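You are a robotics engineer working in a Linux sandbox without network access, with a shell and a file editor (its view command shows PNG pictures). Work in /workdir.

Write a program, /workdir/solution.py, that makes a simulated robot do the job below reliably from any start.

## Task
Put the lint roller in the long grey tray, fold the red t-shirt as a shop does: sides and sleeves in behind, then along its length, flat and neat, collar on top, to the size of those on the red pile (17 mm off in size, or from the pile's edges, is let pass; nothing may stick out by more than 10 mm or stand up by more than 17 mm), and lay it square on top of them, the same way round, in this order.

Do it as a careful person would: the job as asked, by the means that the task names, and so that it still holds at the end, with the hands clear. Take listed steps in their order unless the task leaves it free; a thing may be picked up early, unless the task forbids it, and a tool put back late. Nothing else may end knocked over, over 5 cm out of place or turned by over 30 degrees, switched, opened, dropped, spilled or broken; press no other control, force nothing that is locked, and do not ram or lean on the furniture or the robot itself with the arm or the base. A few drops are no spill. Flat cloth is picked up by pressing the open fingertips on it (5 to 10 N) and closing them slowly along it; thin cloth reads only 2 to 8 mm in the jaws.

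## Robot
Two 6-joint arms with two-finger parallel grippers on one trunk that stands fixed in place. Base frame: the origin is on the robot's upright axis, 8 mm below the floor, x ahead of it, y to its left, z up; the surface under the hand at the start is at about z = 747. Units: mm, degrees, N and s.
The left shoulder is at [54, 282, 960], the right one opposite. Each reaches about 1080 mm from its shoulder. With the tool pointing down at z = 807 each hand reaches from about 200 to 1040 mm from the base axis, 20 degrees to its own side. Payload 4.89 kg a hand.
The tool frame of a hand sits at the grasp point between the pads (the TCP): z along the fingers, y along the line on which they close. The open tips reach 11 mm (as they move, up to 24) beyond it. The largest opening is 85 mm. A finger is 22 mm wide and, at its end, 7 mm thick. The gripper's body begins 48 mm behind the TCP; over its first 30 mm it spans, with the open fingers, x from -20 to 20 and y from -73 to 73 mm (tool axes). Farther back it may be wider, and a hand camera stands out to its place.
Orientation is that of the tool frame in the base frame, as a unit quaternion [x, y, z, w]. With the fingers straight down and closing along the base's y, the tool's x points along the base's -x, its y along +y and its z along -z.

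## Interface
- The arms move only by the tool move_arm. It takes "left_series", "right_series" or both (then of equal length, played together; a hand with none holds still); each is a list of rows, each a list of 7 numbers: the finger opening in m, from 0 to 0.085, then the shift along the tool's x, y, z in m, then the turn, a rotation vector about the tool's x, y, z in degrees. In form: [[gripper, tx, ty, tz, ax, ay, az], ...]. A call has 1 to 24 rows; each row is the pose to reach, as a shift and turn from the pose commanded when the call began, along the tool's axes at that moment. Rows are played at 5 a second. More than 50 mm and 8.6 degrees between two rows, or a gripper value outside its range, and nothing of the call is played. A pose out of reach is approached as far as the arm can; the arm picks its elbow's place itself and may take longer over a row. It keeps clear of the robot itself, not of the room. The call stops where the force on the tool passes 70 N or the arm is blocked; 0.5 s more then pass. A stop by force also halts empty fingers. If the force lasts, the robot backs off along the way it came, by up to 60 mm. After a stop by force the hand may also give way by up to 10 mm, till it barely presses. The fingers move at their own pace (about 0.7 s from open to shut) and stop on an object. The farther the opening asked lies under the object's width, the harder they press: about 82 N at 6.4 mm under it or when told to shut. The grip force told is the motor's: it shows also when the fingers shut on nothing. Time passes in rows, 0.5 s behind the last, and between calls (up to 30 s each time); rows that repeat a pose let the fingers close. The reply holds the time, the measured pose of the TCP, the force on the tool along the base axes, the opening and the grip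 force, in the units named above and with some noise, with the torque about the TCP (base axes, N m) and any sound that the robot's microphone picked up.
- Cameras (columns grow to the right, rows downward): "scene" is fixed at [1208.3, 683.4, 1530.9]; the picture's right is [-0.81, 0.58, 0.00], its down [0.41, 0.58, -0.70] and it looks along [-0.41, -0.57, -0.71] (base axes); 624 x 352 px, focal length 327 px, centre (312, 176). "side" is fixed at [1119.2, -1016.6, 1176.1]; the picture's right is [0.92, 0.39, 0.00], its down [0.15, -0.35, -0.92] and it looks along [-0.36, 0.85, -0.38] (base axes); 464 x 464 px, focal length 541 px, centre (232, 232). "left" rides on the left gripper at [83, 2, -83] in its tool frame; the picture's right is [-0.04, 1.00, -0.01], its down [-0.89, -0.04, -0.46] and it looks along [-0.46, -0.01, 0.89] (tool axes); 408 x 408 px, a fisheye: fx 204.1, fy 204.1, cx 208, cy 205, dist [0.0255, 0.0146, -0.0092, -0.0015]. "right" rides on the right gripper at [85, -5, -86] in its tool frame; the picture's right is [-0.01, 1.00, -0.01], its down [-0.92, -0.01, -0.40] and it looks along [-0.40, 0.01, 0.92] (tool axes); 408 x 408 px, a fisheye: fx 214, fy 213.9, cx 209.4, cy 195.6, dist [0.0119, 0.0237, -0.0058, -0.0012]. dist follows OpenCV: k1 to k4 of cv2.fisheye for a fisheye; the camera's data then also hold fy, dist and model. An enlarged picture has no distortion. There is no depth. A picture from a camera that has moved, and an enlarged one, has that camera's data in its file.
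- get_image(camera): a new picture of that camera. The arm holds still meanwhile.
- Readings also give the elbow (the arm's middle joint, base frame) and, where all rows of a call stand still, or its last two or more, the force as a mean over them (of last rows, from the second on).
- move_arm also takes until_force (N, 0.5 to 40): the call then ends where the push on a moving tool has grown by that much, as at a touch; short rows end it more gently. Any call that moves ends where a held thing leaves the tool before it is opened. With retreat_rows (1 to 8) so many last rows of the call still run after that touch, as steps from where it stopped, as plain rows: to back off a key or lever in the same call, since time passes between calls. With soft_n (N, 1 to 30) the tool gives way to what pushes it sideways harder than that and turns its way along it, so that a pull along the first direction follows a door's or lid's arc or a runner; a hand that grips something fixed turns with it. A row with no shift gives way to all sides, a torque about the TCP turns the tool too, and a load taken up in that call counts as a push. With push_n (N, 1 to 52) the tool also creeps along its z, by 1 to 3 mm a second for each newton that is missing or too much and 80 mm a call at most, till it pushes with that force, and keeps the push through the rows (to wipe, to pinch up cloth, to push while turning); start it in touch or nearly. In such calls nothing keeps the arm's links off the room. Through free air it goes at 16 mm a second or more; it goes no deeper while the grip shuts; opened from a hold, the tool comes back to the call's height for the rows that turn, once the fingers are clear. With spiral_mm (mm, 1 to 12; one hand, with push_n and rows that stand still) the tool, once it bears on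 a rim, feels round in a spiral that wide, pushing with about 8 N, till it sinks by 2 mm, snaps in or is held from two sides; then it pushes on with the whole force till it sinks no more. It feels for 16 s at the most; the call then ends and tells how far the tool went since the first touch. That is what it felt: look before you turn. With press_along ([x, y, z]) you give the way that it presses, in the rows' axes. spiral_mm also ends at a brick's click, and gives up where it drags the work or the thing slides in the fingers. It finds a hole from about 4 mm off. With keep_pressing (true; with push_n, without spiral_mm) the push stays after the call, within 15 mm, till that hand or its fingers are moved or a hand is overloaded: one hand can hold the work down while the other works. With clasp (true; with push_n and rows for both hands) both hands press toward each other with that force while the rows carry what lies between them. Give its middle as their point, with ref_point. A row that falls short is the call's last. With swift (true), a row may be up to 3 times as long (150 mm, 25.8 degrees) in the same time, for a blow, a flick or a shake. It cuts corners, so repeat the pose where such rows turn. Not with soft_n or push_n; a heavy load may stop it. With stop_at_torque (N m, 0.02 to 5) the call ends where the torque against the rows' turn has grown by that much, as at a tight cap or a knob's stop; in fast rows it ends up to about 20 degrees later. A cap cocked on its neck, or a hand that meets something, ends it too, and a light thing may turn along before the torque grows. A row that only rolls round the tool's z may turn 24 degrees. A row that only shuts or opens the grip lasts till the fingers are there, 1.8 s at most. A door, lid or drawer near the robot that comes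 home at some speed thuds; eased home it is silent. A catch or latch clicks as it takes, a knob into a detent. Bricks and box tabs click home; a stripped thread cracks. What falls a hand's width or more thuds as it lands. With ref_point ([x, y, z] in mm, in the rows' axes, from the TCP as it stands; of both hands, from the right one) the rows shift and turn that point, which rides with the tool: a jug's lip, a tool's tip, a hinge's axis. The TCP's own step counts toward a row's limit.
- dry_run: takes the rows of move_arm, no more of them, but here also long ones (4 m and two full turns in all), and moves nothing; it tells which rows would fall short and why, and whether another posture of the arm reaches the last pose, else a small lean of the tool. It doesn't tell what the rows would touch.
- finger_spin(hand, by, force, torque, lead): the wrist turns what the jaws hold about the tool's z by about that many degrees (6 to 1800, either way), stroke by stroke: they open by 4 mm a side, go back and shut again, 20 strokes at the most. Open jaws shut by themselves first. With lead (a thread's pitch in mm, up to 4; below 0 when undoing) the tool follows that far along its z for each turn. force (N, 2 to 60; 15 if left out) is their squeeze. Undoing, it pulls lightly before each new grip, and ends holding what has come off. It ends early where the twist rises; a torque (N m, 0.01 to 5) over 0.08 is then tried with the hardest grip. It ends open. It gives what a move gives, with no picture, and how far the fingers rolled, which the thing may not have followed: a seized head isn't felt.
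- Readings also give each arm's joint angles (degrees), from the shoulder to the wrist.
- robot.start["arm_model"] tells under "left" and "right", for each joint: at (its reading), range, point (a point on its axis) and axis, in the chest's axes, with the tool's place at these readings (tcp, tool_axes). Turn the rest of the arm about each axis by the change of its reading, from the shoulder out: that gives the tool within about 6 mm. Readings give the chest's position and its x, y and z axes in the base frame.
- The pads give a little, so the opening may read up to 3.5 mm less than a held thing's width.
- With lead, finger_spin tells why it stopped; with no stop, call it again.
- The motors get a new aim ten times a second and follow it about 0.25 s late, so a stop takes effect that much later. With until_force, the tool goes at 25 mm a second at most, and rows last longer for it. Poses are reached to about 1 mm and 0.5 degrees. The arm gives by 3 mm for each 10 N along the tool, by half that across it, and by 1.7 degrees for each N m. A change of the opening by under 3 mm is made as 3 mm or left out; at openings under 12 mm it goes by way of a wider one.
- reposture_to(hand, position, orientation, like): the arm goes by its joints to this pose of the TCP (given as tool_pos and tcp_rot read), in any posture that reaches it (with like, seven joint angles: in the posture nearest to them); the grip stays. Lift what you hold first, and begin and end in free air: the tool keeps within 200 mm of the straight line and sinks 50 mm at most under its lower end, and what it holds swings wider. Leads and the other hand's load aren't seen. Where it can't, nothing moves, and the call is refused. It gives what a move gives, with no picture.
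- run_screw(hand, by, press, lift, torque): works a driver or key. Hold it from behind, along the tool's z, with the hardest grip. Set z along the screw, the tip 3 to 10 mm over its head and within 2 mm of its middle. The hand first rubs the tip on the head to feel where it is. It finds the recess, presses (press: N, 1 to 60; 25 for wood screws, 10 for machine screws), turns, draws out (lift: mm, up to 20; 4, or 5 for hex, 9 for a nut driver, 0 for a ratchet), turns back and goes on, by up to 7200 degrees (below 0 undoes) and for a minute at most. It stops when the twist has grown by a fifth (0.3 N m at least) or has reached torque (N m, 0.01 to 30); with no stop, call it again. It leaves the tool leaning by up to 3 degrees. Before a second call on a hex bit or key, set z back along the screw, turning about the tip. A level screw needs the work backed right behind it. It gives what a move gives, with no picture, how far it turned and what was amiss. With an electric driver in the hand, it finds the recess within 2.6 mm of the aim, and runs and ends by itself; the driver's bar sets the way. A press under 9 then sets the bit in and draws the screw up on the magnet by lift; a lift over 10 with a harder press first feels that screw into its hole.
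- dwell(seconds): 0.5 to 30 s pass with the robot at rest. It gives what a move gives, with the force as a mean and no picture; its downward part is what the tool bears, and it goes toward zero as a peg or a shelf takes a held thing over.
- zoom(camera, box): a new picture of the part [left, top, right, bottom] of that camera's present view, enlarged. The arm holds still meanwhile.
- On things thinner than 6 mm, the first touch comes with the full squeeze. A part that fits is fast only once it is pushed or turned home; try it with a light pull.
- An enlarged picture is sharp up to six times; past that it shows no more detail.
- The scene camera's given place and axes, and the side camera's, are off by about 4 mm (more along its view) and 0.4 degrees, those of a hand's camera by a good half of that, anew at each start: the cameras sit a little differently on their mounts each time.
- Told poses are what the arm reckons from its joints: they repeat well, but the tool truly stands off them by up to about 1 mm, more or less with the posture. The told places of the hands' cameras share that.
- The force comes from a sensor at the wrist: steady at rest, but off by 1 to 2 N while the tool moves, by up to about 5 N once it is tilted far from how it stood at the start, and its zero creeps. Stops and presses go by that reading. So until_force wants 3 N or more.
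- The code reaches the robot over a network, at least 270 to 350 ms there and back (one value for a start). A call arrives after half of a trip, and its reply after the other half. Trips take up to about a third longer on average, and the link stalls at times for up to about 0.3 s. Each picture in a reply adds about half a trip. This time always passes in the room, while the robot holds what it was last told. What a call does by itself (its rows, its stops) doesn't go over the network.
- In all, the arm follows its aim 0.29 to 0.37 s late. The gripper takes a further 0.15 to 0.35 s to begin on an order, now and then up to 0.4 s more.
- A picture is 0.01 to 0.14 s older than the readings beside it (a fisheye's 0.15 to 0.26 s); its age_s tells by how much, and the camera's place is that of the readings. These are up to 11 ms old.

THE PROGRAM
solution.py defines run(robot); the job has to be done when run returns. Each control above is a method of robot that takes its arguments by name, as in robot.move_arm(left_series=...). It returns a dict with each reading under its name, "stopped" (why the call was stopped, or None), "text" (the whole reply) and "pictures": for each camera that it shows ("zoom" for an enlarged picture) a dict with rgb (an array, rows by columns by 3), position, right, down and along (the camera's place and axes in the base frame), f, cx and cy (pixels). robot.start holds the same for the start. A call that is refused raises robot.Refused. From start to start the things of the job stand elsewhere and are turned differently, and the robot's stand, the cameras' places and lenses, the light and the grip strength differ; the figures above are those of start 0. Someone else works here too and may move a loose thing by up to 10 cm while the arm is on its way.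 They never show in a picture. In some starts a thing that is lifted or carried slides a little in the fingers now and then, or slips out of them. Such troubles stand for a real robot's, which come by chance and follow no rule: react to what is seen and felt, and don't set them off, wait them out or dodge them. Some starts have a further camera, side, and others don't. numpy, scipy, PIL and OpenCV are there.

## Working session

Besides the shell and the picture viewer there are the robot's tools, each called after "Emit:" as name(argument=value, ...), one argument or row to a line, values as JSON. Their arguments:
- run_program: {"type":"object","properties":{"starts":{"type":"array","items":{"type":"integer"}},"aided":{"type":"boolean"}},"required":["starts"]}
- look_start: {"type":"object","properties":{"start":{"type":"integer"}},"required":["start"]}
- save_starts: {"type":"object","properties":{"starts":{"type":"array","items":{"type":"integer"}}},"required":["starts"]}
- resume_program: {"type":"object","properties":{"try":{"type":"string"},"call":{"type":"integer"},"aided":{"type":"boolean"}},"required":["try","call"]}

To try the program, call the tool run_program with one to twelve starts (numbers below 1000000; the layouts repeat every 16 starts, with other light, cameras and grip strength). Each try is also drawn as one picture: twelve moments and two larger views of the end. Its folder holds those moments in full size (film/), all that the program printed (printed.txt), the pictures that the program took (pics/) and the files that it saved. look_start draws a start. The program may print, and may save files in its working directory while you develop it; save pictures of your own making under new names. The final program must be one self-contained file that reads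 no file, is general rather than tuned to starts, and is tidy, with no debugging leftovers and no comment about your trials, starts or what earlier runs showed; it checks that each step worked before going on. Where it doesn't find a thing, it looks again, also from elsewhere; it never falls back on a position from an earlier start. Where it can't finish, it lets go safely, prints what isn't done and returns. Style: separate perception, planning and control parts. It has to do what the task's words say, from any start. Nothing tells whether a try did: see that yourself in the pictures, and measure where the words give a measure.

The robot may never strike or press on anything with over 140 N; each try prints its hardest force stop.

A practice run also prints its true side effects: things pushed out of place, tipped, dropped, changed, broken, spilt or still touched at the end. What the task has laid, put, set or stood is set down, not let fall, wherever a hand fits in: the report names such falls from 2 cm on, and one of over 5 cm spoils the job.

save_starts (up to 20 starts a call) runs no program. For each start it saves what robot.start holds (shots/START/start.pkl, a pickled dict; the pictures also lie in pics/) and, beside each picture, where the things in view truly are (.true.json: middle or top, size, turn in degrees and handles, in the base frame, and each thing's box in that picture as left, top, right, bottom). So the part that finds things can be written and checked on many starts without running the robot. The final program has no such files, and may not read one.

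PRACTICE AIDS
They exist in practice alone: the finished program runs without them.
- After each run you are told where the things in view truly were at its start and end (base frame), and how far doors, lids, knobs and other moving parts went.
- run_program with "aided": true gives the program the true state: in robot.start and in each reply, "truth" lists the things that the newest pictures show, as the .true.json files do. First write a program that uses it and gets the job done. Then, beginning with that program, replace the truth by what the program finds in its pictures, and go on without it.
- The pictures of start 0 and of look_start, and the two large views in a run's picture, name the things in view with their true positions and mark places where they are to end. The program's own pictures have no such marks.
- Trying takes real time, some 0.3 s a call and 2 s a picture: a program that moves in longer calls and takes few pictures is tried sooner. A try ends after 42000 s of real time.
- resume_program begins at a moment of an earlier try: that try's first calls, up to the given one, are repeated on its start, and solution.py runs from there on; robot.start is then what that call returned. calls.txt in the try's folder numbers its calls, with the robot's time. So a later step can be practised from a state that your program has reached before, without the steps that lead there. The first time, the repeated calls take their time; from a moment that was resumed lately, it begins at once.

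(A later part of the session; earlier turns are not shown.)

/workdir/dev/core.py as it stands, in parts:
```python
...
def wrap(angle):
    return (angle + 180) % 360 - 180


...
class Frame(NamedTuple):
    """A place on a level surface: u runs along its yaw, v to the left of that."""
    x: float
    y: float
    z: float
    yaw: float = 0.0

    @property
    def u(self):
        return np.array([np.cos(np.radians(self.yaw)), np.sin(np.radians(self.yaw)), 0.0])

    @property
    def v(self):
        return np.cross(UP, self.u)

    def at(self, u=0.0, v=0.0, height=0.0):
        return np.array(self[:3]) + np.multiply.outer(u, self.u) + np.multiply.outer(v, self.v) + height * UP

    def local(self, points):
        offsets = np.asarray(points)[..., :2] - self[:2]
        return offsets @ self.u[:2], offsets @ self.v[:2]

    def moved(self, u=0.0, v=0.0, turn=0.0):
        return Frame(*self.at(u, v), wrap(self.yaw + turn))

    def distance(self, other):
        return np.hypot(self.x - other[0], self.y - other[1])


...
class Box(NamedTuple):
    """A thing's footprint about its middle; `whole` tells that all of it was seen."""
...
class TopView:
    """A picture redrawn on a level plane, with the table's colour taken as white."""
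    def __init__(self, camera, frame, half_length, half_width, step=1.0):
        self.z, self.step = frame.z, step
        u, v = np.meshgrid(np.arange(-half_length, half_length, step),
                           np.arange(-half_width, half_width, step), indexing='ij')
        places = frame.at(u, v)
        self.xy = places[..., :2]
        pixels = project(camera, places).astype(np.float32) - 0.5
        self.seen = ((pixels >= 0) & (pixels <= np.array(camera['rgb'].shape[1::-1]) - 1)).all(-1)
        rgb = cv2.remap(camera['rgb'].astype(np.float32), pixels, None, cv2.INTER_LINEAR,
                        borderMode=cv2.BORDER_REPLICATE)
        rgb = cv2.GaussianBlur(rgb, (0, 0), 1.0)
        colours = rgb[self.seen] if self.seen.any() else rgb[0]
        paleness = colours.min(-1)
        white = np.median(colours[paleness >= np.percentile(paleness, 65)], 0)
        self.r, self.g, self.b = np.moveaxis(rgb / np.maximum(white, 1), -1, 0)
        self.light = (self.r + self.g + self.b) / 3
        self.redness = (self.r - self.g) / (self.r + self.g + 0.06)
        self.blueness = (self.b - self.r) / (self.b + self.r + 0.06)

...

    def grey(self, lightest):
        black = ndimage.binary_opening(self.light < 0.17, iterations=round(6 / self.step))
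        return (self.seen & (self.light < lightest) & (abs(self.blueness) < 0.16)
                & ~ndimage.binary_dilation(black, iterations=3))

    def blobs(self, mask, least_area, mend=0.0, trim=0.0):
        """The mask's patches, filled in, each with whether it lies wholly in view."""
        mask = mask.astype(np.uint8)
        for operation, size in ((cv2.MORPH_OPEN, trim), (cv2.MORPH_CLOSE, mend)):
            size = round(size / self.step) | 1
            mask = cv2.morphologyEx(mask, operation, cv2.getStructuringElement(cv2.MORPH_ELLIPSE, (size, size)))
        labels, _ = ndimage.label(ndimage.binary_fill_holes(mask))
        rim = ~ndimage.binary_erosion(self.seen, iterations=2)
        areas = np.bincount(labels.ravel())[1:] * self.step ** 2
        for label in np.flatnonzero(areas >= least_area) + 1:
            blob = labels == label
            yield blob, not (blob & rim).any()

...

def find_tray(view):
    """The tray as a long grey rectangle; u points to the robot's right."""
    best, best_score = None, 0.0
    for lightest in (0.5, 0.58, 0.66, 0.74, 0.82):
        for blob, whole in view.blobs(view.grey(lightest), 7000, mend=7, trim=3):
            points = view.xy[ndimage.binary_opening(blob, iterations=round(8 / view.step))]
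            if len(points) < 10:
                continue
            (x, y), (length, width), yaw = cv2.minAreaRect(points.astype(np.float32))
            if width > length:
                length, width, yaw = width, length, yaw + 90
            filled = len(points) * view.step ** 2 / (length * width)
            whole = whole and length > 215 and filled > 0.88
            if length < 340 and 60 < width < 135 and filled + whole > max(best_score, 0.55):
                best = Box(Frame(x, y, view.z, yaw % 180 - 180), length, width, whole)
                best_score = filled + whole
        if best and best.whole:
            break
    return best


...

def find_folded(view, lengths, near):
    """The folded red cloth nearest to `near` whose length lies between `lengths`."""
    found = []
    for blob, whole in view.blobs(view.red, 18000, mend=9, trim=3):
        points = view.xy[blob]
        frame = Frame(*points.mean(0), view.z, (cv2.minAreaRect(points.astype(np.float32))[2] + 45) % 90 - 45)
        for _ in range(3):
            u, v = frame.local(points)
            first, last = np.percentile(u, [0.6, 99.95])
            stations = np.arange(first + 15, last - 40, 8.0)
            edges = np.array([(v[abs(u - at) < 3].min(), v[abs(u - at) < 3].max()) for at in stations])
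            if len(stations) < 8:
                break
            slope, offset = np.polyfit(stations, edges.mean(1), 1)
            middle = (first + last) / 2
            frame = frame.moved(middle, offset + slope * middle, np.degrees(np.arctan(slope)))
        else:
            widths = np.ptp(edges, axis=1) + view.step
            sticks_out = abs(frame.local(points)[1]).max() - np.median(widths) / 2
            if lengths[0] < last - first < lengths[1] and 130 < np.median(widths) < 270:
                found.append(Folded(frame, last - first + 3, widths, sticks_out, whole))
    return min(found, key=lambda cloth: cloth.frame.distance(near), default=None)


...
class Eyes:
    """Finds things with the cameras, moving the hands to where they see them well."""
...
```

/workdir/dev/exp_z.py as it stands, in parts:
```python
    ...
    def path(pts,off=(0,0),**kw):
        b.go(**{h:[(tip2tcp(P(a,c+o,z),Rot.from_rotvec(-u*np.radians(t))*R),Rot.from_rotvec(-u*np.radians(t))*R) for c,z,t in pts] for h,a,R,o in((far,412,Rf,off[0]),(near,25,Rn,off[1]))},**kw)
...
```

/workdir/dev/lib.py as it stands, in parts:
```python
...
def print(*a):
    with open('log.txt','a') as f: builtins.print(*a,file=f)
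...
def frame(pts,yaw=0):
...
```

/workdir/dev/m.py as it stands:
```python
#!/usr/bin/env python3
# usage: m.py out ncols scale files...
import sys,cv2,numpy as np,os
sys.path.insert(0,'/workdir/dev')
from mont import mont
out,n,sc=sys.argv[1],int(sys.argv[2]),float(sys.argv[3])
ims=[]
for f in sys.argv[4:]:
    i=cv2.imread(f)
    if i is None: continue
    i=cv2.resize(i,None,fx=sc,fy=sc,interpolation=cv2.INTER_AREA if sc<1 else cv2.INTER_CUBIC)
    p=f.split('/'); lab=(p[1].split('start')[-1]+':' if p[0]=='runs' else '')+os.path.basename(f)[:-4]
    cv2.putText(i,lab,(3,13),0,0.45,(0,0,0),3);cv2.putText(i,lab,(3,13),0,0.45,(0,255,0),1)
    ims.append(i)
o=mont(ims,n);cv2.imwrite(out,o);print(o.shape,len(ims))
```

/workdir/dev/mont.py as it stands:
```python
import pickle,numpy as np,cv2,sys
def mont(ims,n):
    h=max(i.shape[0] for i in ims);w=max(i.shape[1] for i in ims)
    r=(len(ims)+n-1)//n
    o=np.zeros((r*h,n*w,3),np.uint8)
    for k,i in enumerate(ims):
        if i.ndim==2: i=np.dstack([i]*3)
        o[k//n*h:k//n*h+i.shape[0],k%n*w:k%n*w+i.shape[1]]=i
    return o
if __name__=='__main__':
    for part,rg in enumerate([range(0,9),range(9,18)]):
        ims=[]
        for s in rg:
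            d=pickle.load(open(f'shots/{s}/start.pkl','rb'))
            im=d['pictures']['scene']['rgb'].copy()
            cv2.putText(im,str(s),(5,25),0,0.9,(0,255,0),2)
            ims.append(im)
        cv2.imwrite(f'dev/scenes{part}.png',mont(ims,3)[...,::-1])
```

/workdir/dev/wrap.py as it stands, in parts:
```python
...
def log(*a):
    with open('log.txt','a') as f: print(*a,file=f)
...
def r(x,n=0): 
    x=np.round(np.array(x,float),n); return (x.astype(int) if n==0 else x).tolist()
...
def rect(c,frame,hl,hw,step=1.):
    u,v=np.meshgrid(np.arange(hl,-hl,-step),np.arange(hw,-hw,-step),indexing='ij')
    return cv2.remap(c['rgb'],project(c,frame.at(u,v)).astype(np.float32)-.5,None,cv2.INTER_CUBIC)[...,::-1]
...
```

View /workdir/dev/a.png

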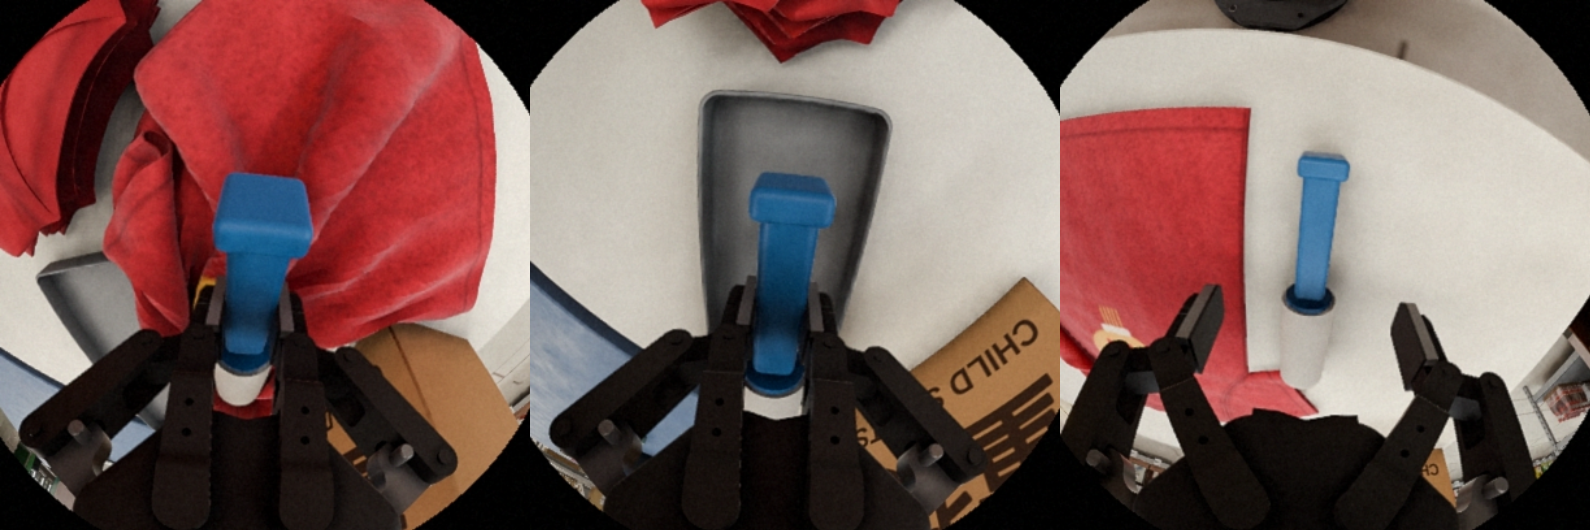

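```bash
cd /workdir; python3 - <<'EOF'
import sys,json,glob
for n in range(20):
    d=json.load(open(glob.glob(f'shots/{n}/pics/*scene.true.json')[0])); T=d if isinstance(d,list) else d.get('things',d)
    sh=[t for t in T if t['name']=='red t-shirt'][0]; ro=[t for t in T if t['name']=='lint roller']
    print(n,sh['top_z']-sh['neck'][2]+2,sh['lies_open'],ro and (ro[0]['centre'],ro[0]['size'],ro[0]['yaw']+90))
EOF
cat runs/011_start228/printed.txt | head; sed -n '12,60p' runs/011_start235/moves.txt | cut -c1-170; ls runs/011_start235/*.pkl | tr '\n' ' '
```

```text
0 9.0 1.0 ([896.0, 390.0, 771.0], [46.0, 222.0, 46.0], -61.0)
1 9.0 1.0 ([579.0, 355.0, 758.0], [42.0, 205.0, 42.0], 53.0)
2 8.0 1.0 ([849.0, 359.0, 757.0], [42.0, 204.0, 42.0], 125.0)
3 31.0 0.98 ([599.0, 416.0, 753.0], [43.0, 210.0, 43.0], -28.0)
4 8.0 1.0 ([738.0, 365.0, 757.0], [43.0, 205.0, 43.0], 220.0)
5 8.0 1.0 ([746.0, 235.0, 751.0], [42.0, 202.0, 42.0], -27.0)
6 36.0 0.96 ([723.0, 353.0, 754.0], [41.0, 198.0, 41.0], -3.0)
7 8.0 1.0 ([811.0, 335.0, 767.0], [44.0, 212.0, 44.0], -16.0)
8 13.0 1.0 ([711.0, 377.0, 765.0], [41.0, 200.0, 41.0], 20.0)
9 27.0 0.94 ([704.0, 385.0, 760.0], [43.0, 209.0, 43.0], 227.0)
10 30.0 1.0 ([798.0, 410.0, 758.0], [42.0, 203.0, 42.0], 24.0)
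11 8.0 1.0 ([897.0, 307.0, 763.0], [42.0, 203.0, 42.0], -24.0)
12 25.0 1.0 ([671.0, 373.0, 765.0], [43.0, 205.0, 43.0], 116.0)
13 8.0 1.0 ([689.0, 454.0, 768.0], [43.0, 206.0, 43.0], 24.0)
14 8.0 1.0 ([796.0, 436.0, 772.0], [45.0, 216.0, 45.0], -63.0)
15 26.0 1.0 ([733.0, 326.0, 769.0], [44.0, 214.0, 44.0], 178.0)
16 9.0 1.0 ([896.0, 390.0, 771.0], [46.0, 222.0, 46.0], -61.0)
17 9.0 1.0 ([579.0, 355.0, 758.0], [42.0, 205.0, 42.0], 53.0)
18 8.0 1.0 ([849.0, 359.0, 757.0], [42.0, 204.0, 42.0], 125.0)
19 31.0 0.98 ([599.0, 416.0, 753.0], [43.0, 210.0, 43.0], -28.0)
25 [39] rt49 l:[781.4, 374.4, 770.7] g22.8 F[0.2, -0.4, 0.4] 
26 [41] rt51 l:[781.4, 374.5, 815.1] g22.8 F[-0.2, -0.2, -0.6] 
27 [43] rt54 l:[628.0, 157.2, 814.6] g22.8 F[0.2, 0.4, -0.2] 
28 [47] rt59 l:[628.6, 157.6, 770.7] g22.8 F[0.2, -0.3, 1.2] stopped in row 12 (left hand): the force on the tool changed by as much as was asked; the commanded pose now 
29 [49] rt61 l:[628.6, 157.6, 770.6] g45.6 F[0.1, -0.2, 0.2] 
30 [50] rt62 l:[628.0, 157.4, 831.0] g45.6 F[0.3, -0.1, -0.2] 
31 [52] rt64 l:[723.4, 158.2, 959.7] g85.2 F[0.0, -0.2, 0.1] r:[470.1, -539.7, 1032.4] g85.2 F[0.3, -0.3, -0.4] 
34 [58] rt70 l:[470.6, 540.5, 1031.4] g85.2 F[0.6, -0.5, 0.4] r:[627.8, 156.3, 835.8] g85.2 F[-0.9, -0.3, -0.1] 
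36 [60] rt73 r:[628.7, 157.5, 798.4] g50.4 F[-0.2, -0.2, -0.2] 
37 [63] rt76 r:[628.1, 157.9, 762.9] g50.4 F[-0.3, -0.3, 1.0] stopped in row 11 (right hand): the force on the tool changed by as much as was asked; the commanded pose no
38 [64] rt77 r:[628.1, 158.2, 770.2] g50.4 F[0.2, -0.6, -1.5] 
39 [66] rt79 r:[628.4, 158.1, 771.2] g22.8 F[0.1, 0.1, -1.0] 
40 [68] rt81 r:[628.2, 157.8, 814.9] g22.8 F[0.0, -0.3, -0.9] 
41 [72] rt86 r:[839.7, -108.5, 814.5] g22.8 F[-0.1, 0.0, -1.0] 
42 [75] rt92 r:[948.1, -453.7, 815.3] g22.8 F[0.0, -0.1, -1.0] 
44 [81] rt101 r:[746.6, -23.5, 814.2] g22.8 F[0.9, -0.4, -0.6] 
45 [84] rt104 r:[628.4, 155.7, 813.4] g22.8 F[-0.5, -0.7, -0.8] 
46 [86] rt107 r:[628.9, 155.9, 791.8] g22.8 F[0.5, -0.1, -0.1] stopped in row 8 (right hand): the force on the tool changed by as much as was asked; the commanded pose no
47 [88] rt109 r:[628.8, 155.9, 791.8] g45.6 F[0.4, -0.2, 0.1] 
48 [89] rt110 r:[628.4, 155.7, 851.6] g45.6 F[0.5, 0.3, -0.4] 
49 [94] rt114 l:[469.2, 539.9, 1032.5] g85.2 F[0.4, -0.3, -0.1] r:[920.2, -480.5, 1003.7] g85.2 F[-0.2, 0.2, -0.2] 
52 [96] rt118 l:[470.4, 539.9, 1032.4] g85.2 F[0.1, 0.0, -0.1] r:[919.7, -488.8, 1000.4] g85.2 F[-0.1, 0.2, -0.6] 
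55 [99] rt121 l:[470.4, 540.0, 1032.4] g85.2 F[-0.1, -0.3, 0.2] r:[919.7, -488.7, 1000.3] g85.2 F[0.0, 0.1, -0.1] 
58 [104] rt127 l:[771.3, 332.1, 1098.7] g85.2 F[0.3, 0.2, -0.2] r:[771.9, -329.6, 1100.0] g85.2 F[0.0, -0.1, -1.0] 
61 [108] rt133 l:[469.6, 539.3, 1033.9] g85.2 F[0.5, -0.4, 0.5] r:[917.6, -489.7, 999.0] g85.2 F[0.9, -0.4, -0.3] 
64 [111] rt137 l:[470.6, 539.5, 1031.7] g85.2 F[0.2, -0.6, 0.3] r:[919.8, -488.6, 1000.9] g85.2 F[0.0, -0.4, 0.0] 
67 [114] rt140 l:[469.7, 539.6, 1031.9] g85.2 F[0.0, -0.7, 0.2] r:[919.8, -488.7, 1000.9] g85.2 F[-0.2, -0.6, -0.6] 
70 [119] rt146 l:[682.5, 150.6, 1097.0] g85.2 F[0.3, 0.0, 0.1] r:[680.9, -150.1, 1099.4] g85.2 F[0.5, -0.5, -0.9] 
73 [123] rt151 l:[470.2, 540.9, 1032.6] g85.2 F[0.6, -0.1, 0.2] r:[917.6, -485.7, 1000.4] g85.2 F[-0.2, 0.7, -0.6] 
76 [126] rt155 l:[470.4, 539.4, 1032.7] g85.2 F[0.2, -0.1, -0.1] r:[920.5, -488.5, 999.5] g85.2 F[0.3, -0.3, -0.7] 
79 [129] rt159 l:[470.3, 539.7, 1031.8] g85.2 F[0.5, 0.1, 0.1] r:[918.2, -488.4, 1000.7] g85.2 F[0.2, -0.4, -0.2] 
82 [132] rt164 l:[801.6, 469.1, 1099.4] g85.2 F[0.2, -0.2, 0.1] r:[802.1, -470.9, 1099.8] g85.2 F[0.1, 0.3, -0.5] 
85 [137] rt169 l:[469.8, 540.8, 1032.9] g85.2 F[0.5, -0.1, 0.4] r:[920.9, -489.5, 1000.2] g85.2 F[-0.4, -0.1, -0.6] 
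88 [139] rt172 l:[470.0, 540.8, 1033.0] g85.2 F[0.7, -0.1, 0.2] r:[919.9, -488.5, 1000.0] g85.2 F[-0.6, -0.3, -0.2] 
91 [141] rt175 l:[469.7, 539.7, 1032.0] g85.2 F[0.2, 0.3, 0.0] r:[919.9, -488.7, 1000.1] g85.2 F[0.3, -0.4, -0.2] 
94 [145] rt180 l:[602.5, 379.0, 1100.5] g85.2 F[0.6, 0.5, 0.1] r:[600.7, -379.6, 1100.1] g85.2 F[0.7, 0.1, -0.3] 
97 [149] rt185 l:[470.2, 541.4, 1032.3] g85.2 F[0.6, -0.2, 0.0] r:[921.9, -481.3, 998.5] g85.2 F[-0.1, -0.1, -0.5] 
100 [152] rt188 l:[470.1, 540.0, 1032.5] g85.2 F[0.3, -0.4, -0.3] r:[920.0, -489.0, 1000.1] g85.2 F[0.1, 0.1, -1.0] 
103 [154] rt192 l:[470.1, 540.0, 1032.5] g85.2 F[0.4, 0.0, 0.1] r:[919.5, -488.7, 1001.5] g85.2 F[-0.1, 0.4, 0.0] 
107 [157] rt196 l:[469.0, 539.2, 1031.3] g85.2 F[0.4, -0.4, 0.1] r:[919.4, -497.0, 1000.1] g85.2 F[-0.2, 0.7, 0.0] 
110 [159] rt199 l:[470.3, 539.9, 1032.5] g85.2 F[0.4, -0.4, 0.3] r:[919.3, -489.7, 999.5] g85.2 F[0.6, -0.8, -0.7] 
113 [162] rt203 l:[470.2, 540.1, 1032.5] g85.2 F[0.3, 0.0, -0.3] r:[919.6, -488.0, 1000.7] g85.2 F[0.2, -0.4, -0.1] 
runs/011_start235/c002_left_left.pkl runs/011_start235/c003_right_right.pkl runs/011_start235/c005_right_right.pkl runs/011_start235/c007_right_right.pkl runs/011_start235/c008_right_zoom.pkl runs/011_start235/c010_left_left.pkl runs/011_start235/c011_left_zoom.pkl runs/011_start235/c013_left_left.pkl runs/011_start235/c015_left_left.pkl runs/011_start235/c016_left_zoom.pkl runs/011_start235/c018_left_left.pkl runs/011_start235/c019_left_zoom.pkl runs/011_start235/c021_left_left.pkl runs/011_start235/c032_left_left.pkl runs/011_start235/c033_left_zoom.pkl runs/011_start235/c035_right_right.pkl runs/011_start235/c043_right_right.pkl runs/011_start235/c050_right_right.pkl runs/011_start235/c051_right_zoom.pkl runs/011_start235/c053_right_right.pkl runs/011_start235/c054_right_zoom.pkl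 runs/011_start235/c056_right_right.pkl runs/011_start235/c057_right_zoom.pkl runs/011_start235/c059_left_left.pkl runs/011_start235/c060_right_right.pkl runs/011_start235/c062_right_right.pkl runs/011_start235/c063_right_zoom.pkl runs/011_start235/c065_right_right.pkl runs/011_start235/c066_right_zoom.pkl runs/011_start235/c068_right_right.pkl runs/011_start235/c069_right_zoom.pkl runs/011_start235/c071_left_left.pkl runs/011_start235/c072_right_right.pkl runs/011_start235/c074_right_right.pkl runs/011_start235/c075_right_zoom.pkl runs/011_start235/c077_right_right.pkl runs/011_start235/c078_right_zoom.pkl runs/011_start235/c080_right_right.pkl runs/011_start235/c081_right_zoom.pkl runs/011_start235/c083_left_left.pkl runs/011_start235/c084_right_right.pkl runs/011_start235/c086_right_right.pkl runs/011_start235/c087_right_zoom.pkl runs/011_start235/c089_right_right.pkl runs/011_start235/c090_right_zoom.pkl runs/011_start235/c092_right_right.pkl runs/011_start235/c093_right_zoom.pkl runs/011_start235/c095_left_left.pkl runs/011_start235/c096_right_right.pkl runs/011_start235/c098_right_right.pkl runs/011_start235/c099_right_zoom.pkl runs/011_start235/c101_right_right.pkl runs/011_start235/c102_right_zoom.pkl runs/011_start235/c104_right_right.pkl runs/011_start235/c105_right_zoom.pkl runs/011_start235/c106_scene_scene.pkl runs/011_start235/c108_right_right.pkl runs/011_start235/c109_right_zoom.pkl runs/011_start235/c111_right_right.pkl runs/011_start235/c112_right_zoom.pkl runs/011_start235/c114_right_right.pkl runs/011_start235/c115_right_zoom.pkl 
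```

```bash
cd /workdir; python3 - <<'EOF'
import pickle,cv2,glob,sys
sys.path.insert(0,'dev')
from mont import mont
ims=[]
for f in ['runs/011_start235/c008*','runs/011_start235/c043*','runs/011_start235/c051*','runs/011_start236/c00[89]*','runs/011_start239/c008*','runs/011_start233/c027*']:
    c,t=pickle.load(open(sorted(glob.glob(f))[-1],'rb')); ims.append(cv2.resize(c['rgb'][...,::-1],(408,408*c['rgb'].shape[0]//c['rgb'].shape[1]))); print(t['lint roller'],t.get('long grey tray'))
cv2.imwrite('dev/a.png',mont(ims,3))
for d in sorted(glob.glob('runs/01[01]_*')):
    out=[]
    for f in sorted(glob.glob(d+'/c*.pkl')):
        c,t=pickle.load(open(f,'rb')); q=t.get('lint roller')
        if q and q['tilt']>2 and (not out or out[-1][1]!=q['tilt']): out.append((f.split('/')[-1][:4],q['tilt']))
    print(d,out)
EOF
```

```text
{'name': 'lint roller', 'centre': [897.0, 308.0, 763.0], 'size': [42.0, 203.0, 42.0], 'yaw': -114.0, 'tilt': 0, 'foot_top_z': [742.0, 784.0]} {'name': 'long grey tray', 'centre': [939.0, -487.0, 754.0], 'size': [264.0, 99.0, 24.0], 'yaw': -108.0, 'tilt': 0, 'foot_top_z': [742.0, 766.0]}
{'name': 'lint roller', 'centre': [936.0, -491.0, 799.0], 'size': [42.0, 203.0, 42.0], 'yaw': 162.0, 'tilt': 9, 'foot_top_z': [763.0, 836.0]} {'name': 'long grey tray', 'centre': [948.0, -494.0, 754.0], 'size': [264.0, 99.0, 24.0], 'yaw': -108.0, 'tilt': 0, 'foot_top_z': [742.0, 766.0]}
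{'name': 'lint roller', 'centre': [670.0, 160.0, 763.0], 'size': [42.0, 203.0, 42.0], 'yaw': -86.0, 'tilt': 0, 'foot_top_z': [742.0, 784.0]} {'name': 'long grey tray', 'centre': [947.0, -493.0, 754.0], 'size': [264.0, 99.0, 24.0], 'yaw': -108.0, 'tilt': 0, 'foot_top_z': [742.0, 766.0]}
{'name': 'lint roller', 'centre': [671.0, 373.0, 765.0], 'size': [43.0, 205.0, 43.0], 'yaw': 26.0, 'tilt': 0, 'foot_top_z': [743.0, 786.0]} {'name': 'long grey tray', 'centre': [898.0, -414.0, 755.0], 'size': [263.0, 93.0, 24.0], 'yaw': -110.0, 'tilt': 0, 'foot_top_z': [743.0, 767.0]}
{'name': 'lint roller', 'centre': [733.0, 326.0, 769.0], 'size': [44.0, 214.0, 44.0], 'yaw': 88.0, 'tilt': 0, 'foot_top_z': [747.0, 792.0]} {'name': 'long grey tray', 'centre': [893.0, -474.0, 760.0], 'size': [265.0, 98.0, 25.0], 'yaw': -95.0, 'tilt': 0, 'foot_top_z': [747.0, 772.0]}
{'name': 'lint roller', 'centre': [644.0, 313.0, 760.0], 'size': [44.0, 212.0, 44.0], 'yaw': -1.0, 'tilt': 0, 'foot_top_z': [738.0, 782.0]} {'name': 'long grey tray', 'centre': [879.0, -417.0, 751.0], 'size': [270.0, 100.0, 25.0], 'yaw': -83.0, 'tilt': 0, 'foot_top_z': [738.0, 763.0]}
runs/010_start208 []
runs/010_start209 []
runs/010_start212 []
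runs/010_start213 []
runs/011_start224 []
runs/011_start225 [('c020', 9)]
runs/011_start227 []
runs/011_start228 [('c039', 3), ('c081', 4)]
runs/011_start229 []
runs/011_start230 [('c033', 18)]
runs/011_start232 []
runs/011_start233 []
runs/011_start234 []
runs/011_start235 [('c043', 9)]
runs/011_start236 []
runs/011_start239 []
```

View /workdir/dev/a.png

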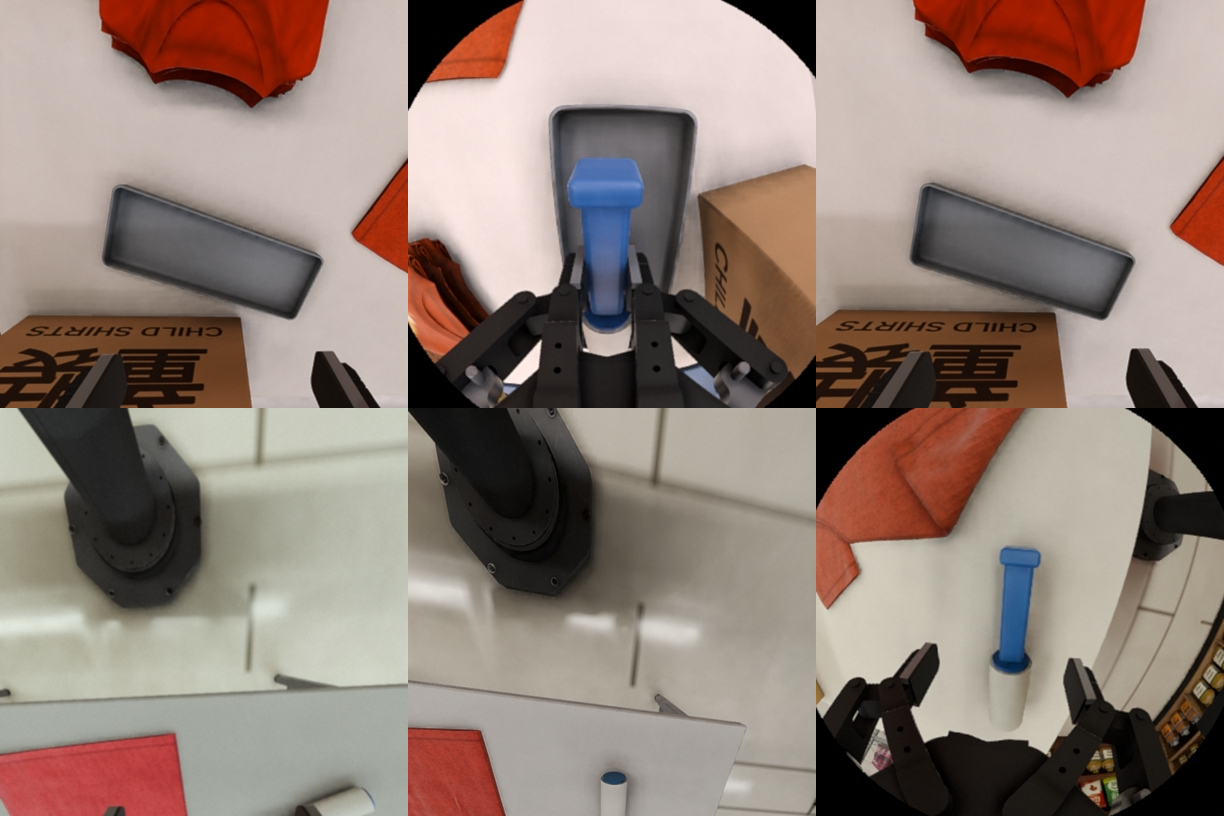

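```bash
cd /workdir
cp dev/core.py dev/core_011.py; cat dev/t_perc.py; cat > dev/t_tray.py <<'EOF'
import sys,glob,pickle,time; sys.path.insert(0,'/workdir/dev')
from wrap import *
from mont import mont
bad=[];n=0;ok=0;errs=[]
t0=time.time()
for d in sorted(glob.glob('runs/01[0-9]_*')):
    k=0
    for f in sorted(glob.glob(d+'/c*.pkl')):
        c,t=pickle.load(open(f,'rb')); q=t.get('long grey tray'); i=int(f.split('/c')[-1][:3])
        if not q or t['lint roller']['centre'][1]<100 or t['lint roller']['foot_top_z'][0]>q['foot_top_z'][0]+5: continue
        T=Frame(*q['centre'][:2],q['foot_top_z'][0]+22+np.random.RandomState(i).uniform(-4,4),q['yaw'])
        if i<=3:
            v=TopView(c,Eyes.WORK._replace(z=T.z),380,690,2.0); b=find_tray(v)
            e=b.frame.distance(T) if b else None
            if ('right_right' in f and (e is None or e>25 or not b.whole)) or (e and e>40): print('survey',f,e and r(e),b and b.whole); bad.append(rect(c,b.frame._replace(yaw=0) if b else T._replace(yaw=0),185,185,1.5))
        elif T.distance(c['position'])<130 and c['position'][2]>T.z+250 and k<3:
            k+=1
            v=TopView(c,T._replace(yaw=0).moved(8,-6),185,185); b=find_tray(v); n+=1
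            if b and b.whole: errs.append([*T.local(b.frame.at()),wrap(b.frame.yaw-T.yaw),b.length-q['size'][0],b.width-q['size'][1]])
            if not(b and b.whole and b.frame.distance(T)<9 and abs(b.width-q['size'][1])<9): print('close',f,b and (r(b.frame.distance(T)),r(b.length),r(b.width),b.whole)); bad.append(rect(c,T._replace(yaw=0),185,185,1.5))
print(n,len(errs),r(np.mean(errs,0),1),r(np.abs(errs).max(0),1),time.time()-t0)
if bad: cv2.imwrite('dev/a.png',mont([np.ascontiguousarray(b) for b in bad[:18]],6))
EOF
python3 dev/t_tray.py
```

```text
import sys,pickle,time; sys.path.insert(0,'/workdir/dev')
from core import *
np.set_printoptions(precision=1,suppress=True)
for s in [195,198,200,201,202,204,207,197,192,203]:
    D=pickle.load(open(f'/workdir/runs/009_start{s}/D.pkl','rb')); zt=D['zt']; t0=time.time()
    cams=[D['s_left'],D['s_right']]
    z=table_height(*cams,Eyes.WORK); t1=time.time()
    T=lambda k,n:[t for t in D[k][2] if t['name']==n][0]
    e=Eyes(None,None); e.table=zt
    out=[f'{s} dz {z-zt:.0f} ({t1-t0:.1f}s)']
    fp=lambda view: find_folded(view,(180,300),(640,-1000))
    for k,n,f,lv,r,dy in (('roller','lint roller',find_roller,24,170,90),('tray','long grey tray',find_tray,22,185,0),('pile','folded red t-shirt',fp,52,160,90)):
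        t=T(k,n); p=t['centre']; h=e.spot(f,lv,cams); o=f(TopView(D[k][1],Frame(p[0],p[1],zt+lv),r,r))
        out.append(f"{k} spot {h.distance(p) if h else -1:.0f} "+(f"d{np.array(o.frame[:2])-p[:2]} yaw {wrap(o.frame.yaw-t['yaw']-dy):.1f} L{o.length-max(t['size']):.0f} W{o.width:.0f} {int(o.whole)}" if o else 'None'))
        if k=='pile': pile=o
    sh=find_shirt(TopView(D['shirt'][0],Frame(*T('shirt','red t-shirt')['centre'][:2],zt+3),330,330))
    h=e.spot(find_shirt,3,cams); t1=time.time()
    hem=sh.frame.moved(-CUT_MIDDLE)
    dis=[round(np.mean(np.clip(fit_cut(cut_outline(sd),sh.outline,hem,(15,8,4))[1]-3,0,10)),2) for sd in (1,-1)]
    strip,pl=plan_side_folds(sh,pile)
    print(*out,sep=' | '); print('     shirt spot',round(h.distance(sh.frame)),np.array(hem),sh.whole,dis,'strip',np.array(strip),[(h,round(np.degrees(np.arccos(-p[0].rot.as_matrix()[2,2])))) for h,p in pl.items()],'%.1fs'%(time.time()-t1))
survey runs/010_start208/c002_left_left.pkl 734 False
survey runs/010_start212/c002_left_left.pkl 1027 False
survey runs/010_start213/c002_left_left.pkl 1177 False
close runs/010_start213/c007_right_right.pkl (5, 265, 106, True)
survey runs/011_start224/c002_left_left.pkl 118 False
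survey runs/011_start225/c002_left_left.pkl 840 False
survey runs/011_start227/c002_left_left.pkl 67 False
survey runs/011_start228/c002_left_left.pkl 96 False
close runs/011_start230/c040_right_right.pkl (8, 257, 111, True)
survey runs/011_start233/c002_left_left.pkl 79 False
survey runs/011_start234/c002_left_left.pkl 866 False
survey runs/011_start235/c002_left_left.pkl 60 False
close runs/011_start235/c007_right_right.pkl (15, 268, 135, False)
close runs/011_start235/c050_right_right.pkl (12, 265, 132, False)
survey runs/011_start236/c002_left_left.pkl 778 False
survey runs/011_start236/c003_right_right.pkl 389 False
close runs/011_start236/c015_right_right.pkl None
close runs/011_start236/c016_right_zoom.pkl (4, 278, 116, True)
close runs/011_start236/c021_right_right.pkl None
survey runs/011_start239/c002_left_left.pkl 912 False
survey runs/011_start239/c003_right_right.pkl 10 False
38 34 [1.7, 1.8, -0.0, -0.7, 1.5] [4.7, 7.3, 0.7, 14.7, 23.3] 5.054881811141968
```

View /workdir/dev/a.png

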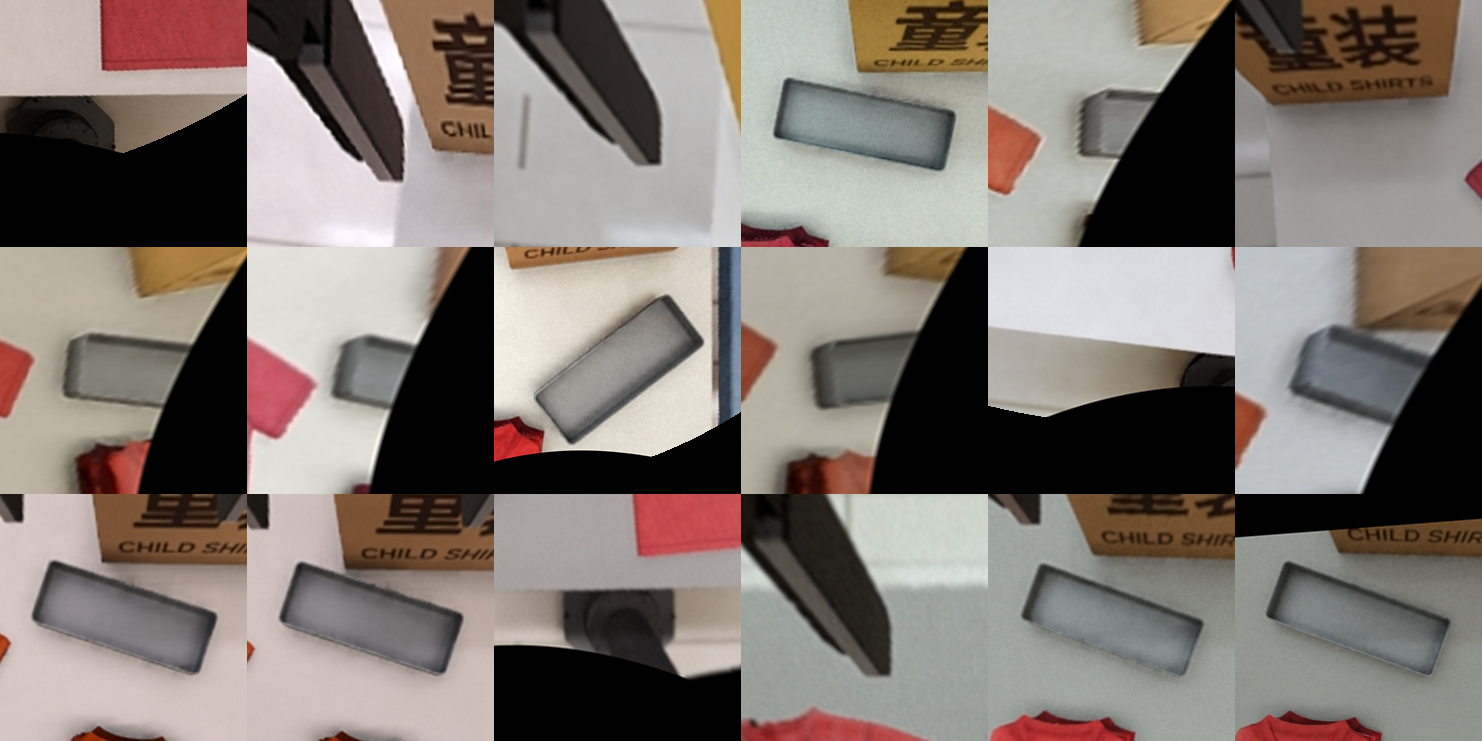

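```bash
cd /workdir; python3 - <<'EOF'
import re
s=open('dev/core.py').read()
a=s.index("    def grey(self, lightest):"); b=s.index("    def blobs(self")
s=s[:a]+'''    @property
    def shade(self):
        """The logarithm of the brightness, where the picture shows no colour."""
        return np.where(self.seen & (abs(self.blueness) < 0.2), np.log(self.light + 0.05), np.nan)

'''+s[b:]
a=s.index("def find_tray(view):"); b=s.index("def find_folded(")
s=s[:a]+'''def brightening(shade, axis, step):
    """How surely each pixel lies on a sharp edge that gets paler (1) or darker (-1) along an axis."""
    span = max(1, round(3 / step))
    change = np.nan_to_num(np.roll(shade, -span, axis) - np.roll(shade, span, axis))
    return np.sign(change) * change ** 2 / (change ** 2 + 0.15 ** 2)


def facing_edges(shade, axis, step, distances, run):
    """For each pixel, the strength and distance of the best two straight edges about a dark middle there."""
    edges = ndimage.uniform_filter1d(brightening(shade, axis, step), round(run / step), 1 - axis)
    halves = np.arange(*np.round(np.array(distances) / 2 / step).astype(int))
    pairs = np.array([np.minimum(np.roll(edges, -half, axis), -np.roll(edges, half, axis)) for half in halves])
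    return pairs.max(0).clip(0), 2 * step * halves[pairs.argmax(0)]


def find_tray(view):
    """The tray as a long grey rectangle with sharp edges; u points to the robot's right."""
    def best_at(turn, thinning):
        layers = np.dstack([view.shade, view.xy])[::thinning, ::thinning].astype(np.float32)
        size, step = int(np.hypot(*layers.shape[:2])), view.step * thinning
        middle = np.array(layers.shape[1::-1]) / 2
        matrix = cv2.getRotationMatrix2D(tuple(middle), turn, 1)
        matrix[:, 2] += size / 2 - middle
        layers = cv2.warpAffine(layers, matrix, (size, size), borderValue=(np.nan,) * 3)
        ends, lengths = facing_edges(layers[..., 0], 0, step, (220, 310), 70)
        sides, widths = facing_edges(layers[..., 0], 1, step, (80, 120), 220)
        scores = np.where(np.isnan(layers[..., 0]), 0, ends * sides)
        at = np.unravel_index(scores.argmax(), scores.shape)
        frame = Frame(*layers[at][1:].tolist(), view.frame.z, (view.frame.yaw - turn) % 180 - 180)
        return scores[at], turn, Box(frame, lengths[at], widths[at], scores[at] > 0.45)

    rough = max(best_at(turn, round(4 / view.step)) for turn in range(0, 180, 3))[1]
    score, _, tray = max(best_at(rough + turn, 1) for turn in range(-2, 3))
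    return tray if score > 0.2 else None


def tray_lies_at(camera, tray):
    """Whether the end of the tray that lies behind the hand is still where it was."""
    view = TopView(camera, tray.frame.moved(-tray.length / 2), 80, 80)
    u, v = view.frame.local(view.xy)
    along, across = (brightening(view.shade, axis, view.step) for axis in (0, 1))
    end = -along[abs(u[:, 0]) < 14][:, abs(abs(v[0]) - tray.width / 2 + 13) < 6].mean(1).min()
    sides = [(side * across[abs(u[:, 0] - 35) < 22][:, abs(v[0] - side * tray.width / 2) < 11]).mean(0).max()
             for side in (1, -1)]
    return min(end, *sides) > 0.25


'''+s[b:]
s=s.replace("self.z, self.step = frame.z, step","self.frame, self.step = frame, step").replace("view.z,","view.frame.z,").replace("view.z)","view.frame.z)")
open('dev/core.py','w').write(s)
EOF
grep -n "view\.z" dev/core.py; python3 dev/t_tray.py; cat > dev/t_tray2.py <<'EOF'
import sys,glob,pickle,time; sys.path.insert(0,'/workdir/dev')
from wrap import *
for d in sorted(glob.glob('runs/01[0-9]_*')):
    for f in sorted(glob.glob(d+'/c*.pkl')):
        c,t=pickle.load(open(f,'rb')); q=t.get('long grey tray')
        if not q: continue
        T=Frame(*q['centre'][:2],q['foot_top_z'][0]+22,q['yaw']); ro=t['lint roller']
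        if T.distance(ro['centre'])<30 and ro['centre'][2]>T.z+20:
            print(f,[int(tray_lies_at(c,Box(T.moved(*m),*q['size'][:2]))) for m in ((0,0),(5,5),(-5,-5),(25,0),(-25,0),(0,20),(0,-20),(60,0),(-60,0),(0,60),(0,95),(0,-95))])
EOF
python3 dev/t_tray2.py
```

```text
close runs/011_start236/c015_right_right.pkl (8, 258, 106, np.False_)
close runs/011_start236/c016_right_zoom.pkl (3, 260, 104, np.False_)
close runs/011_start236/c021_right_right.pkl (3, 264, 94, np.False_)
38 35 [1.5, 0.1, 0.1, -2.5, -0.8] [4.3, 5.1, 3.0, 11.0, 8.0] 56.935903549194336
runs/010_start208/c035_right_right.pkl [1, 1, 1, 1, 0, 0, 0, 1, 0, 0, 0, 0]
runs/010_start212/c035_right_right.pkl [1, 1, 1, 0, 0, 0, 0, 1, 0, 0, 0, 0]
runs/010_start212/c056_right_right.pkl [1, 1, 1, 0, 0, 0, 0, 1, 0, 0, 0, 0]
runs/010_start212/c077_right_right.pkl [1, 1, 1, 0, 0, 0, 0, 0, 0, 0, 0, 0]
runs/010_start212/c098_right_right.pkl [1, 1, 1, 0, 0, 0, 0, 1, 0, 0, 0, 0]
runs/010_start212/c119_right_right.pkl [1, 1, 1, 0, 0, 0, 0, 1, 0, 0, 0, 0]
runs/010_start213/c035_right_right.pkl [1, 1, 1, 0, 0, 0, 0, 0, 0, 0, 0, 0]
runs/011_start224/c035_right_right.pkl [1, 1, 1, 0, 0, 0, 0, 1, 0, 0, 0, 0]
runs/011_start225/c020_right_right.pkl [1, 1, 1, 0, 0, 0, 0, 0, 0, 0, 0, 0]
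runs/011_start227/c035_right_right.pkl [1, 1, 1, 0, 0, 0, 0, 0, 0, 0, 0, 0]
runs/011_start228/c039_right_right.pkl [1, 1, 1, 0, 0, 0, 0, 0, 0, 0, 0, 0]
runs/011_start228/c060_right_right.pkl [1, 1, 1, 0, 0, 0, 0, 0, 0, 0, 0, 0]
runs/011_start228/c081_right_right.pkl [1, 1, 1, 0, 0, 0, 0, 1, 0, 0, 0, 0]
runs/011_start228/c102_right_right.pkl [1, 1, 1, 0, 0, 0, 0, 0, 0, 0, 0, 0]
runs/011_start228/c137_right_right.pkl [1, 1, 1, 0, 0, 0, 0, 0, 0, 0, 0, 0]
runs/011_start229/c033_right_right.pkl [1, 1, 1, 0, 0, 0, 0, 0, 0, 0, 0, 0]
runs/011_start230/c054_right_right.pkl [1, 1, 1, 0, 0, 0, 0, 0, 0, 0, 0, 0]
runs/011_start234/c033_right_right.pkl [1, 1, 1, 0, 0, 0, 0, 1, 0, 0, 0, 0]
runs/011_start235/c043_right_right.pkl [1, 1, 1, 0, 0, 0, 0, 0, 0, 0, 0, 0]
runs/011_start236/c049_right_right.pkl [1, 1, 1, 0, 0, 0, 0, 0, 0, 0, 0, 0]
runs/011_start239/c048_right_right.pkl [1, 1, 1, 0, 0, 0, 0, 1, 0, 0, 0, 0]
```

```bash
cd /workdir; sed -i 's/change \*\* 2 + 0.15 \*\* 2/change ** 2 + 0.1 ** 2/' dev/core.py; sed -i 's/    return tray if score > 0.2 else None/    print("%.2f"%score,end=" ")\n    return tray if score > 0.2 else None/' dev/core.py; python3 dev/t_tray.py; sed -i '/print("%.2f"%score/d' dev/core.py; python3 dev/t_tray2.py | awk '{$1=""; print}' | sort | uniq -c
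```

```text
0.04 0.92 0.97 0.96 0.04 0.91 0.80 0.89 0.03 0.88 0.95 0.94 0.95 0.03 0.83 0.94 0.87 0.10 0.84 0.94 0.95 0.03 0.94 0.80 0.87 0.02 0.93 0.97 0.96 0.14 0.93 0.97 0.96 0.97 0.03 0.94 0.97 0.96 0.01 0.90 0.96 0.85 0.96 0.84 0.95 0.94 0.95 0.14 0.93 0.97 0.96 0.01 0.95 0.95 0.96 0.04 0.95 0.87 0.92 0.88 0.58 0.85 0.39 close runs/011_start236/c015_right_right.pkl (8, 258, 106, np.False_)
0.50 close runs/011_start236/c016_right_zoom.pkl (3, 260, 104, np.True_)
0.57 0.02 0.89 0.95 0.93 0.95 38 37 [1.4, -0.1, 0.1, -2.4, -0.5] [4.3, 6.4, 2.0, 11.0, 11.0] 49.20197415351868
      6  [1, 1, 1, 0, 0, 0, 0, 0, 0, 0, 0, 0]
     12  [1, 1, 1, 0, 0, 0, 0, 1, 0, 0, 0, 0]
      3  [1, 1, 1, 1, 0, 0, 0, 1, 0, 0, 0, 0]
```

```bash
cd /workdir; sed -i 's/np.log(self.light + 0.05), np.nan)/np.log(self.r + 0.05), np.nan)/; s/scores\[at\] > 0.45/scores[at] > 0.35/' dev/core.py; sed -i 's/    return tray if score > 0.2 else None/    print("%.2f"%score,end=" ")\n    return tray if score > 0.2 else None/' dev/core.py; python3 dev/t_tray.py; sed -i '/print("%.2f"%score/d' dev/core.py; tail -12 runs/011_start236/log.txt | cut -c1-200; tail -3 runs/011_start236/moves.txt; tail -12 runs/011_start228/log.txt | cut -c1-200; grep -n "dry" -r dev/lib.py runs/00[1-4]*/solution.py | head
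```

```text
0.04 0.92 0.97 0.96 0.05 0.92 0.85 0.91 0.03 0.88 0.96 0.94 0.96 0.03 0.85 0.95 0.90 0.08 0.83 0.94 0.95 0.03 0.94 0.85 0.89 0.04 0.93 0.97 0.96 0.12 0.93 0.97 0.96 0.97 0.03 0.94 0.97 0.97 0.01 0.91 0.96 0.86 0.96 0.86 0.95 0.94 0.96 0.12 0.93 0.97 0.96 0.02 0.95 0.96 0.96 0.03 0.95 0.89 0.93 0.90 0.60 0.86 0.47 0.51 close runs/011_start236/c016_right_zoom.pkl (3, 266, 102, np.True_)
0.71 0.02 0.89 0.95 0.94 0.96 38 38 [1.4, -0.1, 0.1, -2.3, -0.7] [4.3, 6.4, 2.0, 11.0, 9.0] 59.33513069152832
    self.arms.travel({hand: pose.shifted(50 * UP) for hand, pose in poses.items()}, self.table + 70)
    ~~~~~~~~~~~~~~~~^^^^^^^^^^^^^^^^^^^^^^^^^^^^^^^^^^^^^^^^^^^^^^^^^^^^^^^^^^^^^^^^^^^^^^^^^^^^^^^^
  File "/workdir/dev/core.py", line 584, in travel
    self.follow(ways)
    ~~~~~~~~~~~^^^^^^
  File "/workdir/dev/core.py", line 570, in follow
    return self.play(rows, **options)
           ~~~~~~~~~^^^^^^^^^^^^^^^^^
  File "/workdir/dev/core.py", line 554, in play
    raise Trouble('a hand fell short of its way')
core.Trouble: a hand fell short of its way

57 [102] rt124 l:[470.2, 539.9, 1033.4] g85.1 F[0.6, -0.2, 0.2] r:[703.7, -345.3, 1052.1] g85.1 F[0.3, 0.2, -0.2] 
60 [107] rt131 l:[774.4, 25.3, 1098.7] g85.1 F[0.7, 0.0, -0.3] r:[470.1, -539.5, 1033.5] g85.1 F[0.8, -0.2, -0.3] 
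63 [114] rt139 l:[632.2, -60.4, 851.2] g29.7 F[0.5, -0.3, 1.1] r:[865.0, -89.5, 850.0] g30.0 F[0.0, 0.4, -0.1] 
   strip own [[-222, 58, 1], [-223, -59, 1], [102, 37, 0], [117, -45, 5]] neck [209, 8, 1] mid [7, 4, 6] top 28 corn [[-217, 101], [-223, -102], [196, -89], [205, 89]]
 pinch {'left': 6.8, 'right': 7.5}
[378] #171 rt1798 folded shirt [763.3, 26.8, 735.6, -6.6] 229 212
   widths [212, 212, 210, 209, 213, 216, 217, 209] out 3
   folded shirt own [[69, 69, 7], [43, -70, 10], [6, -5, 4], [21, -33, 9]] neck [105, 9, 1] mid [-21, 2, 13] top 42 corn [[90, 107], [-104, 99], [-115, -90], [97, -90]]
[383] #174 rt1804 pile [586.2, -410.0, 735.6, -9.3] 220 180 true [589.0, -410.0, 787.0] -100.0
 pinch {'left': 8.3, 'right': 8.3}
[423] #190 rt2528 stack [591.4, -411.0, 735.6, -7.3] 218 226
   widths [157, 223, 226, 228, 227, 226, 222] out 3
   stack own [[71, 74, 66], [38, -72, 71], [12, -8, 67], [29, -32, 69]] neck [102, 3, 63] mid [-9, -1, 78] top 111 corn [[90, 101], [-82, 100], [-83, -106], [88, -97]]
pile top 62.11958245344306
   END own [[70, 76, 4], [44, -70, 9], [15, -8, 5], [33, -31, 7]] neck [104, 7, 1] mid [-7, -2, 16] top 49 corn [[88, 105], [-84, 96], [-75, -111], [95, -93]]
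runs/002_start0/solution.py:27:    r=robot.dry_run(left_series=[[0.085,-0.5,0,0.2,0,0,0]])
runs/002_start3/solution.py:27:    r=robot.dry_run(left_series=[[0.085,-0.5,0,0.2,0,0,0]])
```

```bash
cd /workdir; python3 dev/m.py dev/a.png 2 1.0 runs/011_start236/film/1[01]* ; grep -h -i -A3 "dry" runs/00[1-3]*/printed.txt | cut -c1-600 | head -20
```

```text
(400, 1280, 3) 2
```

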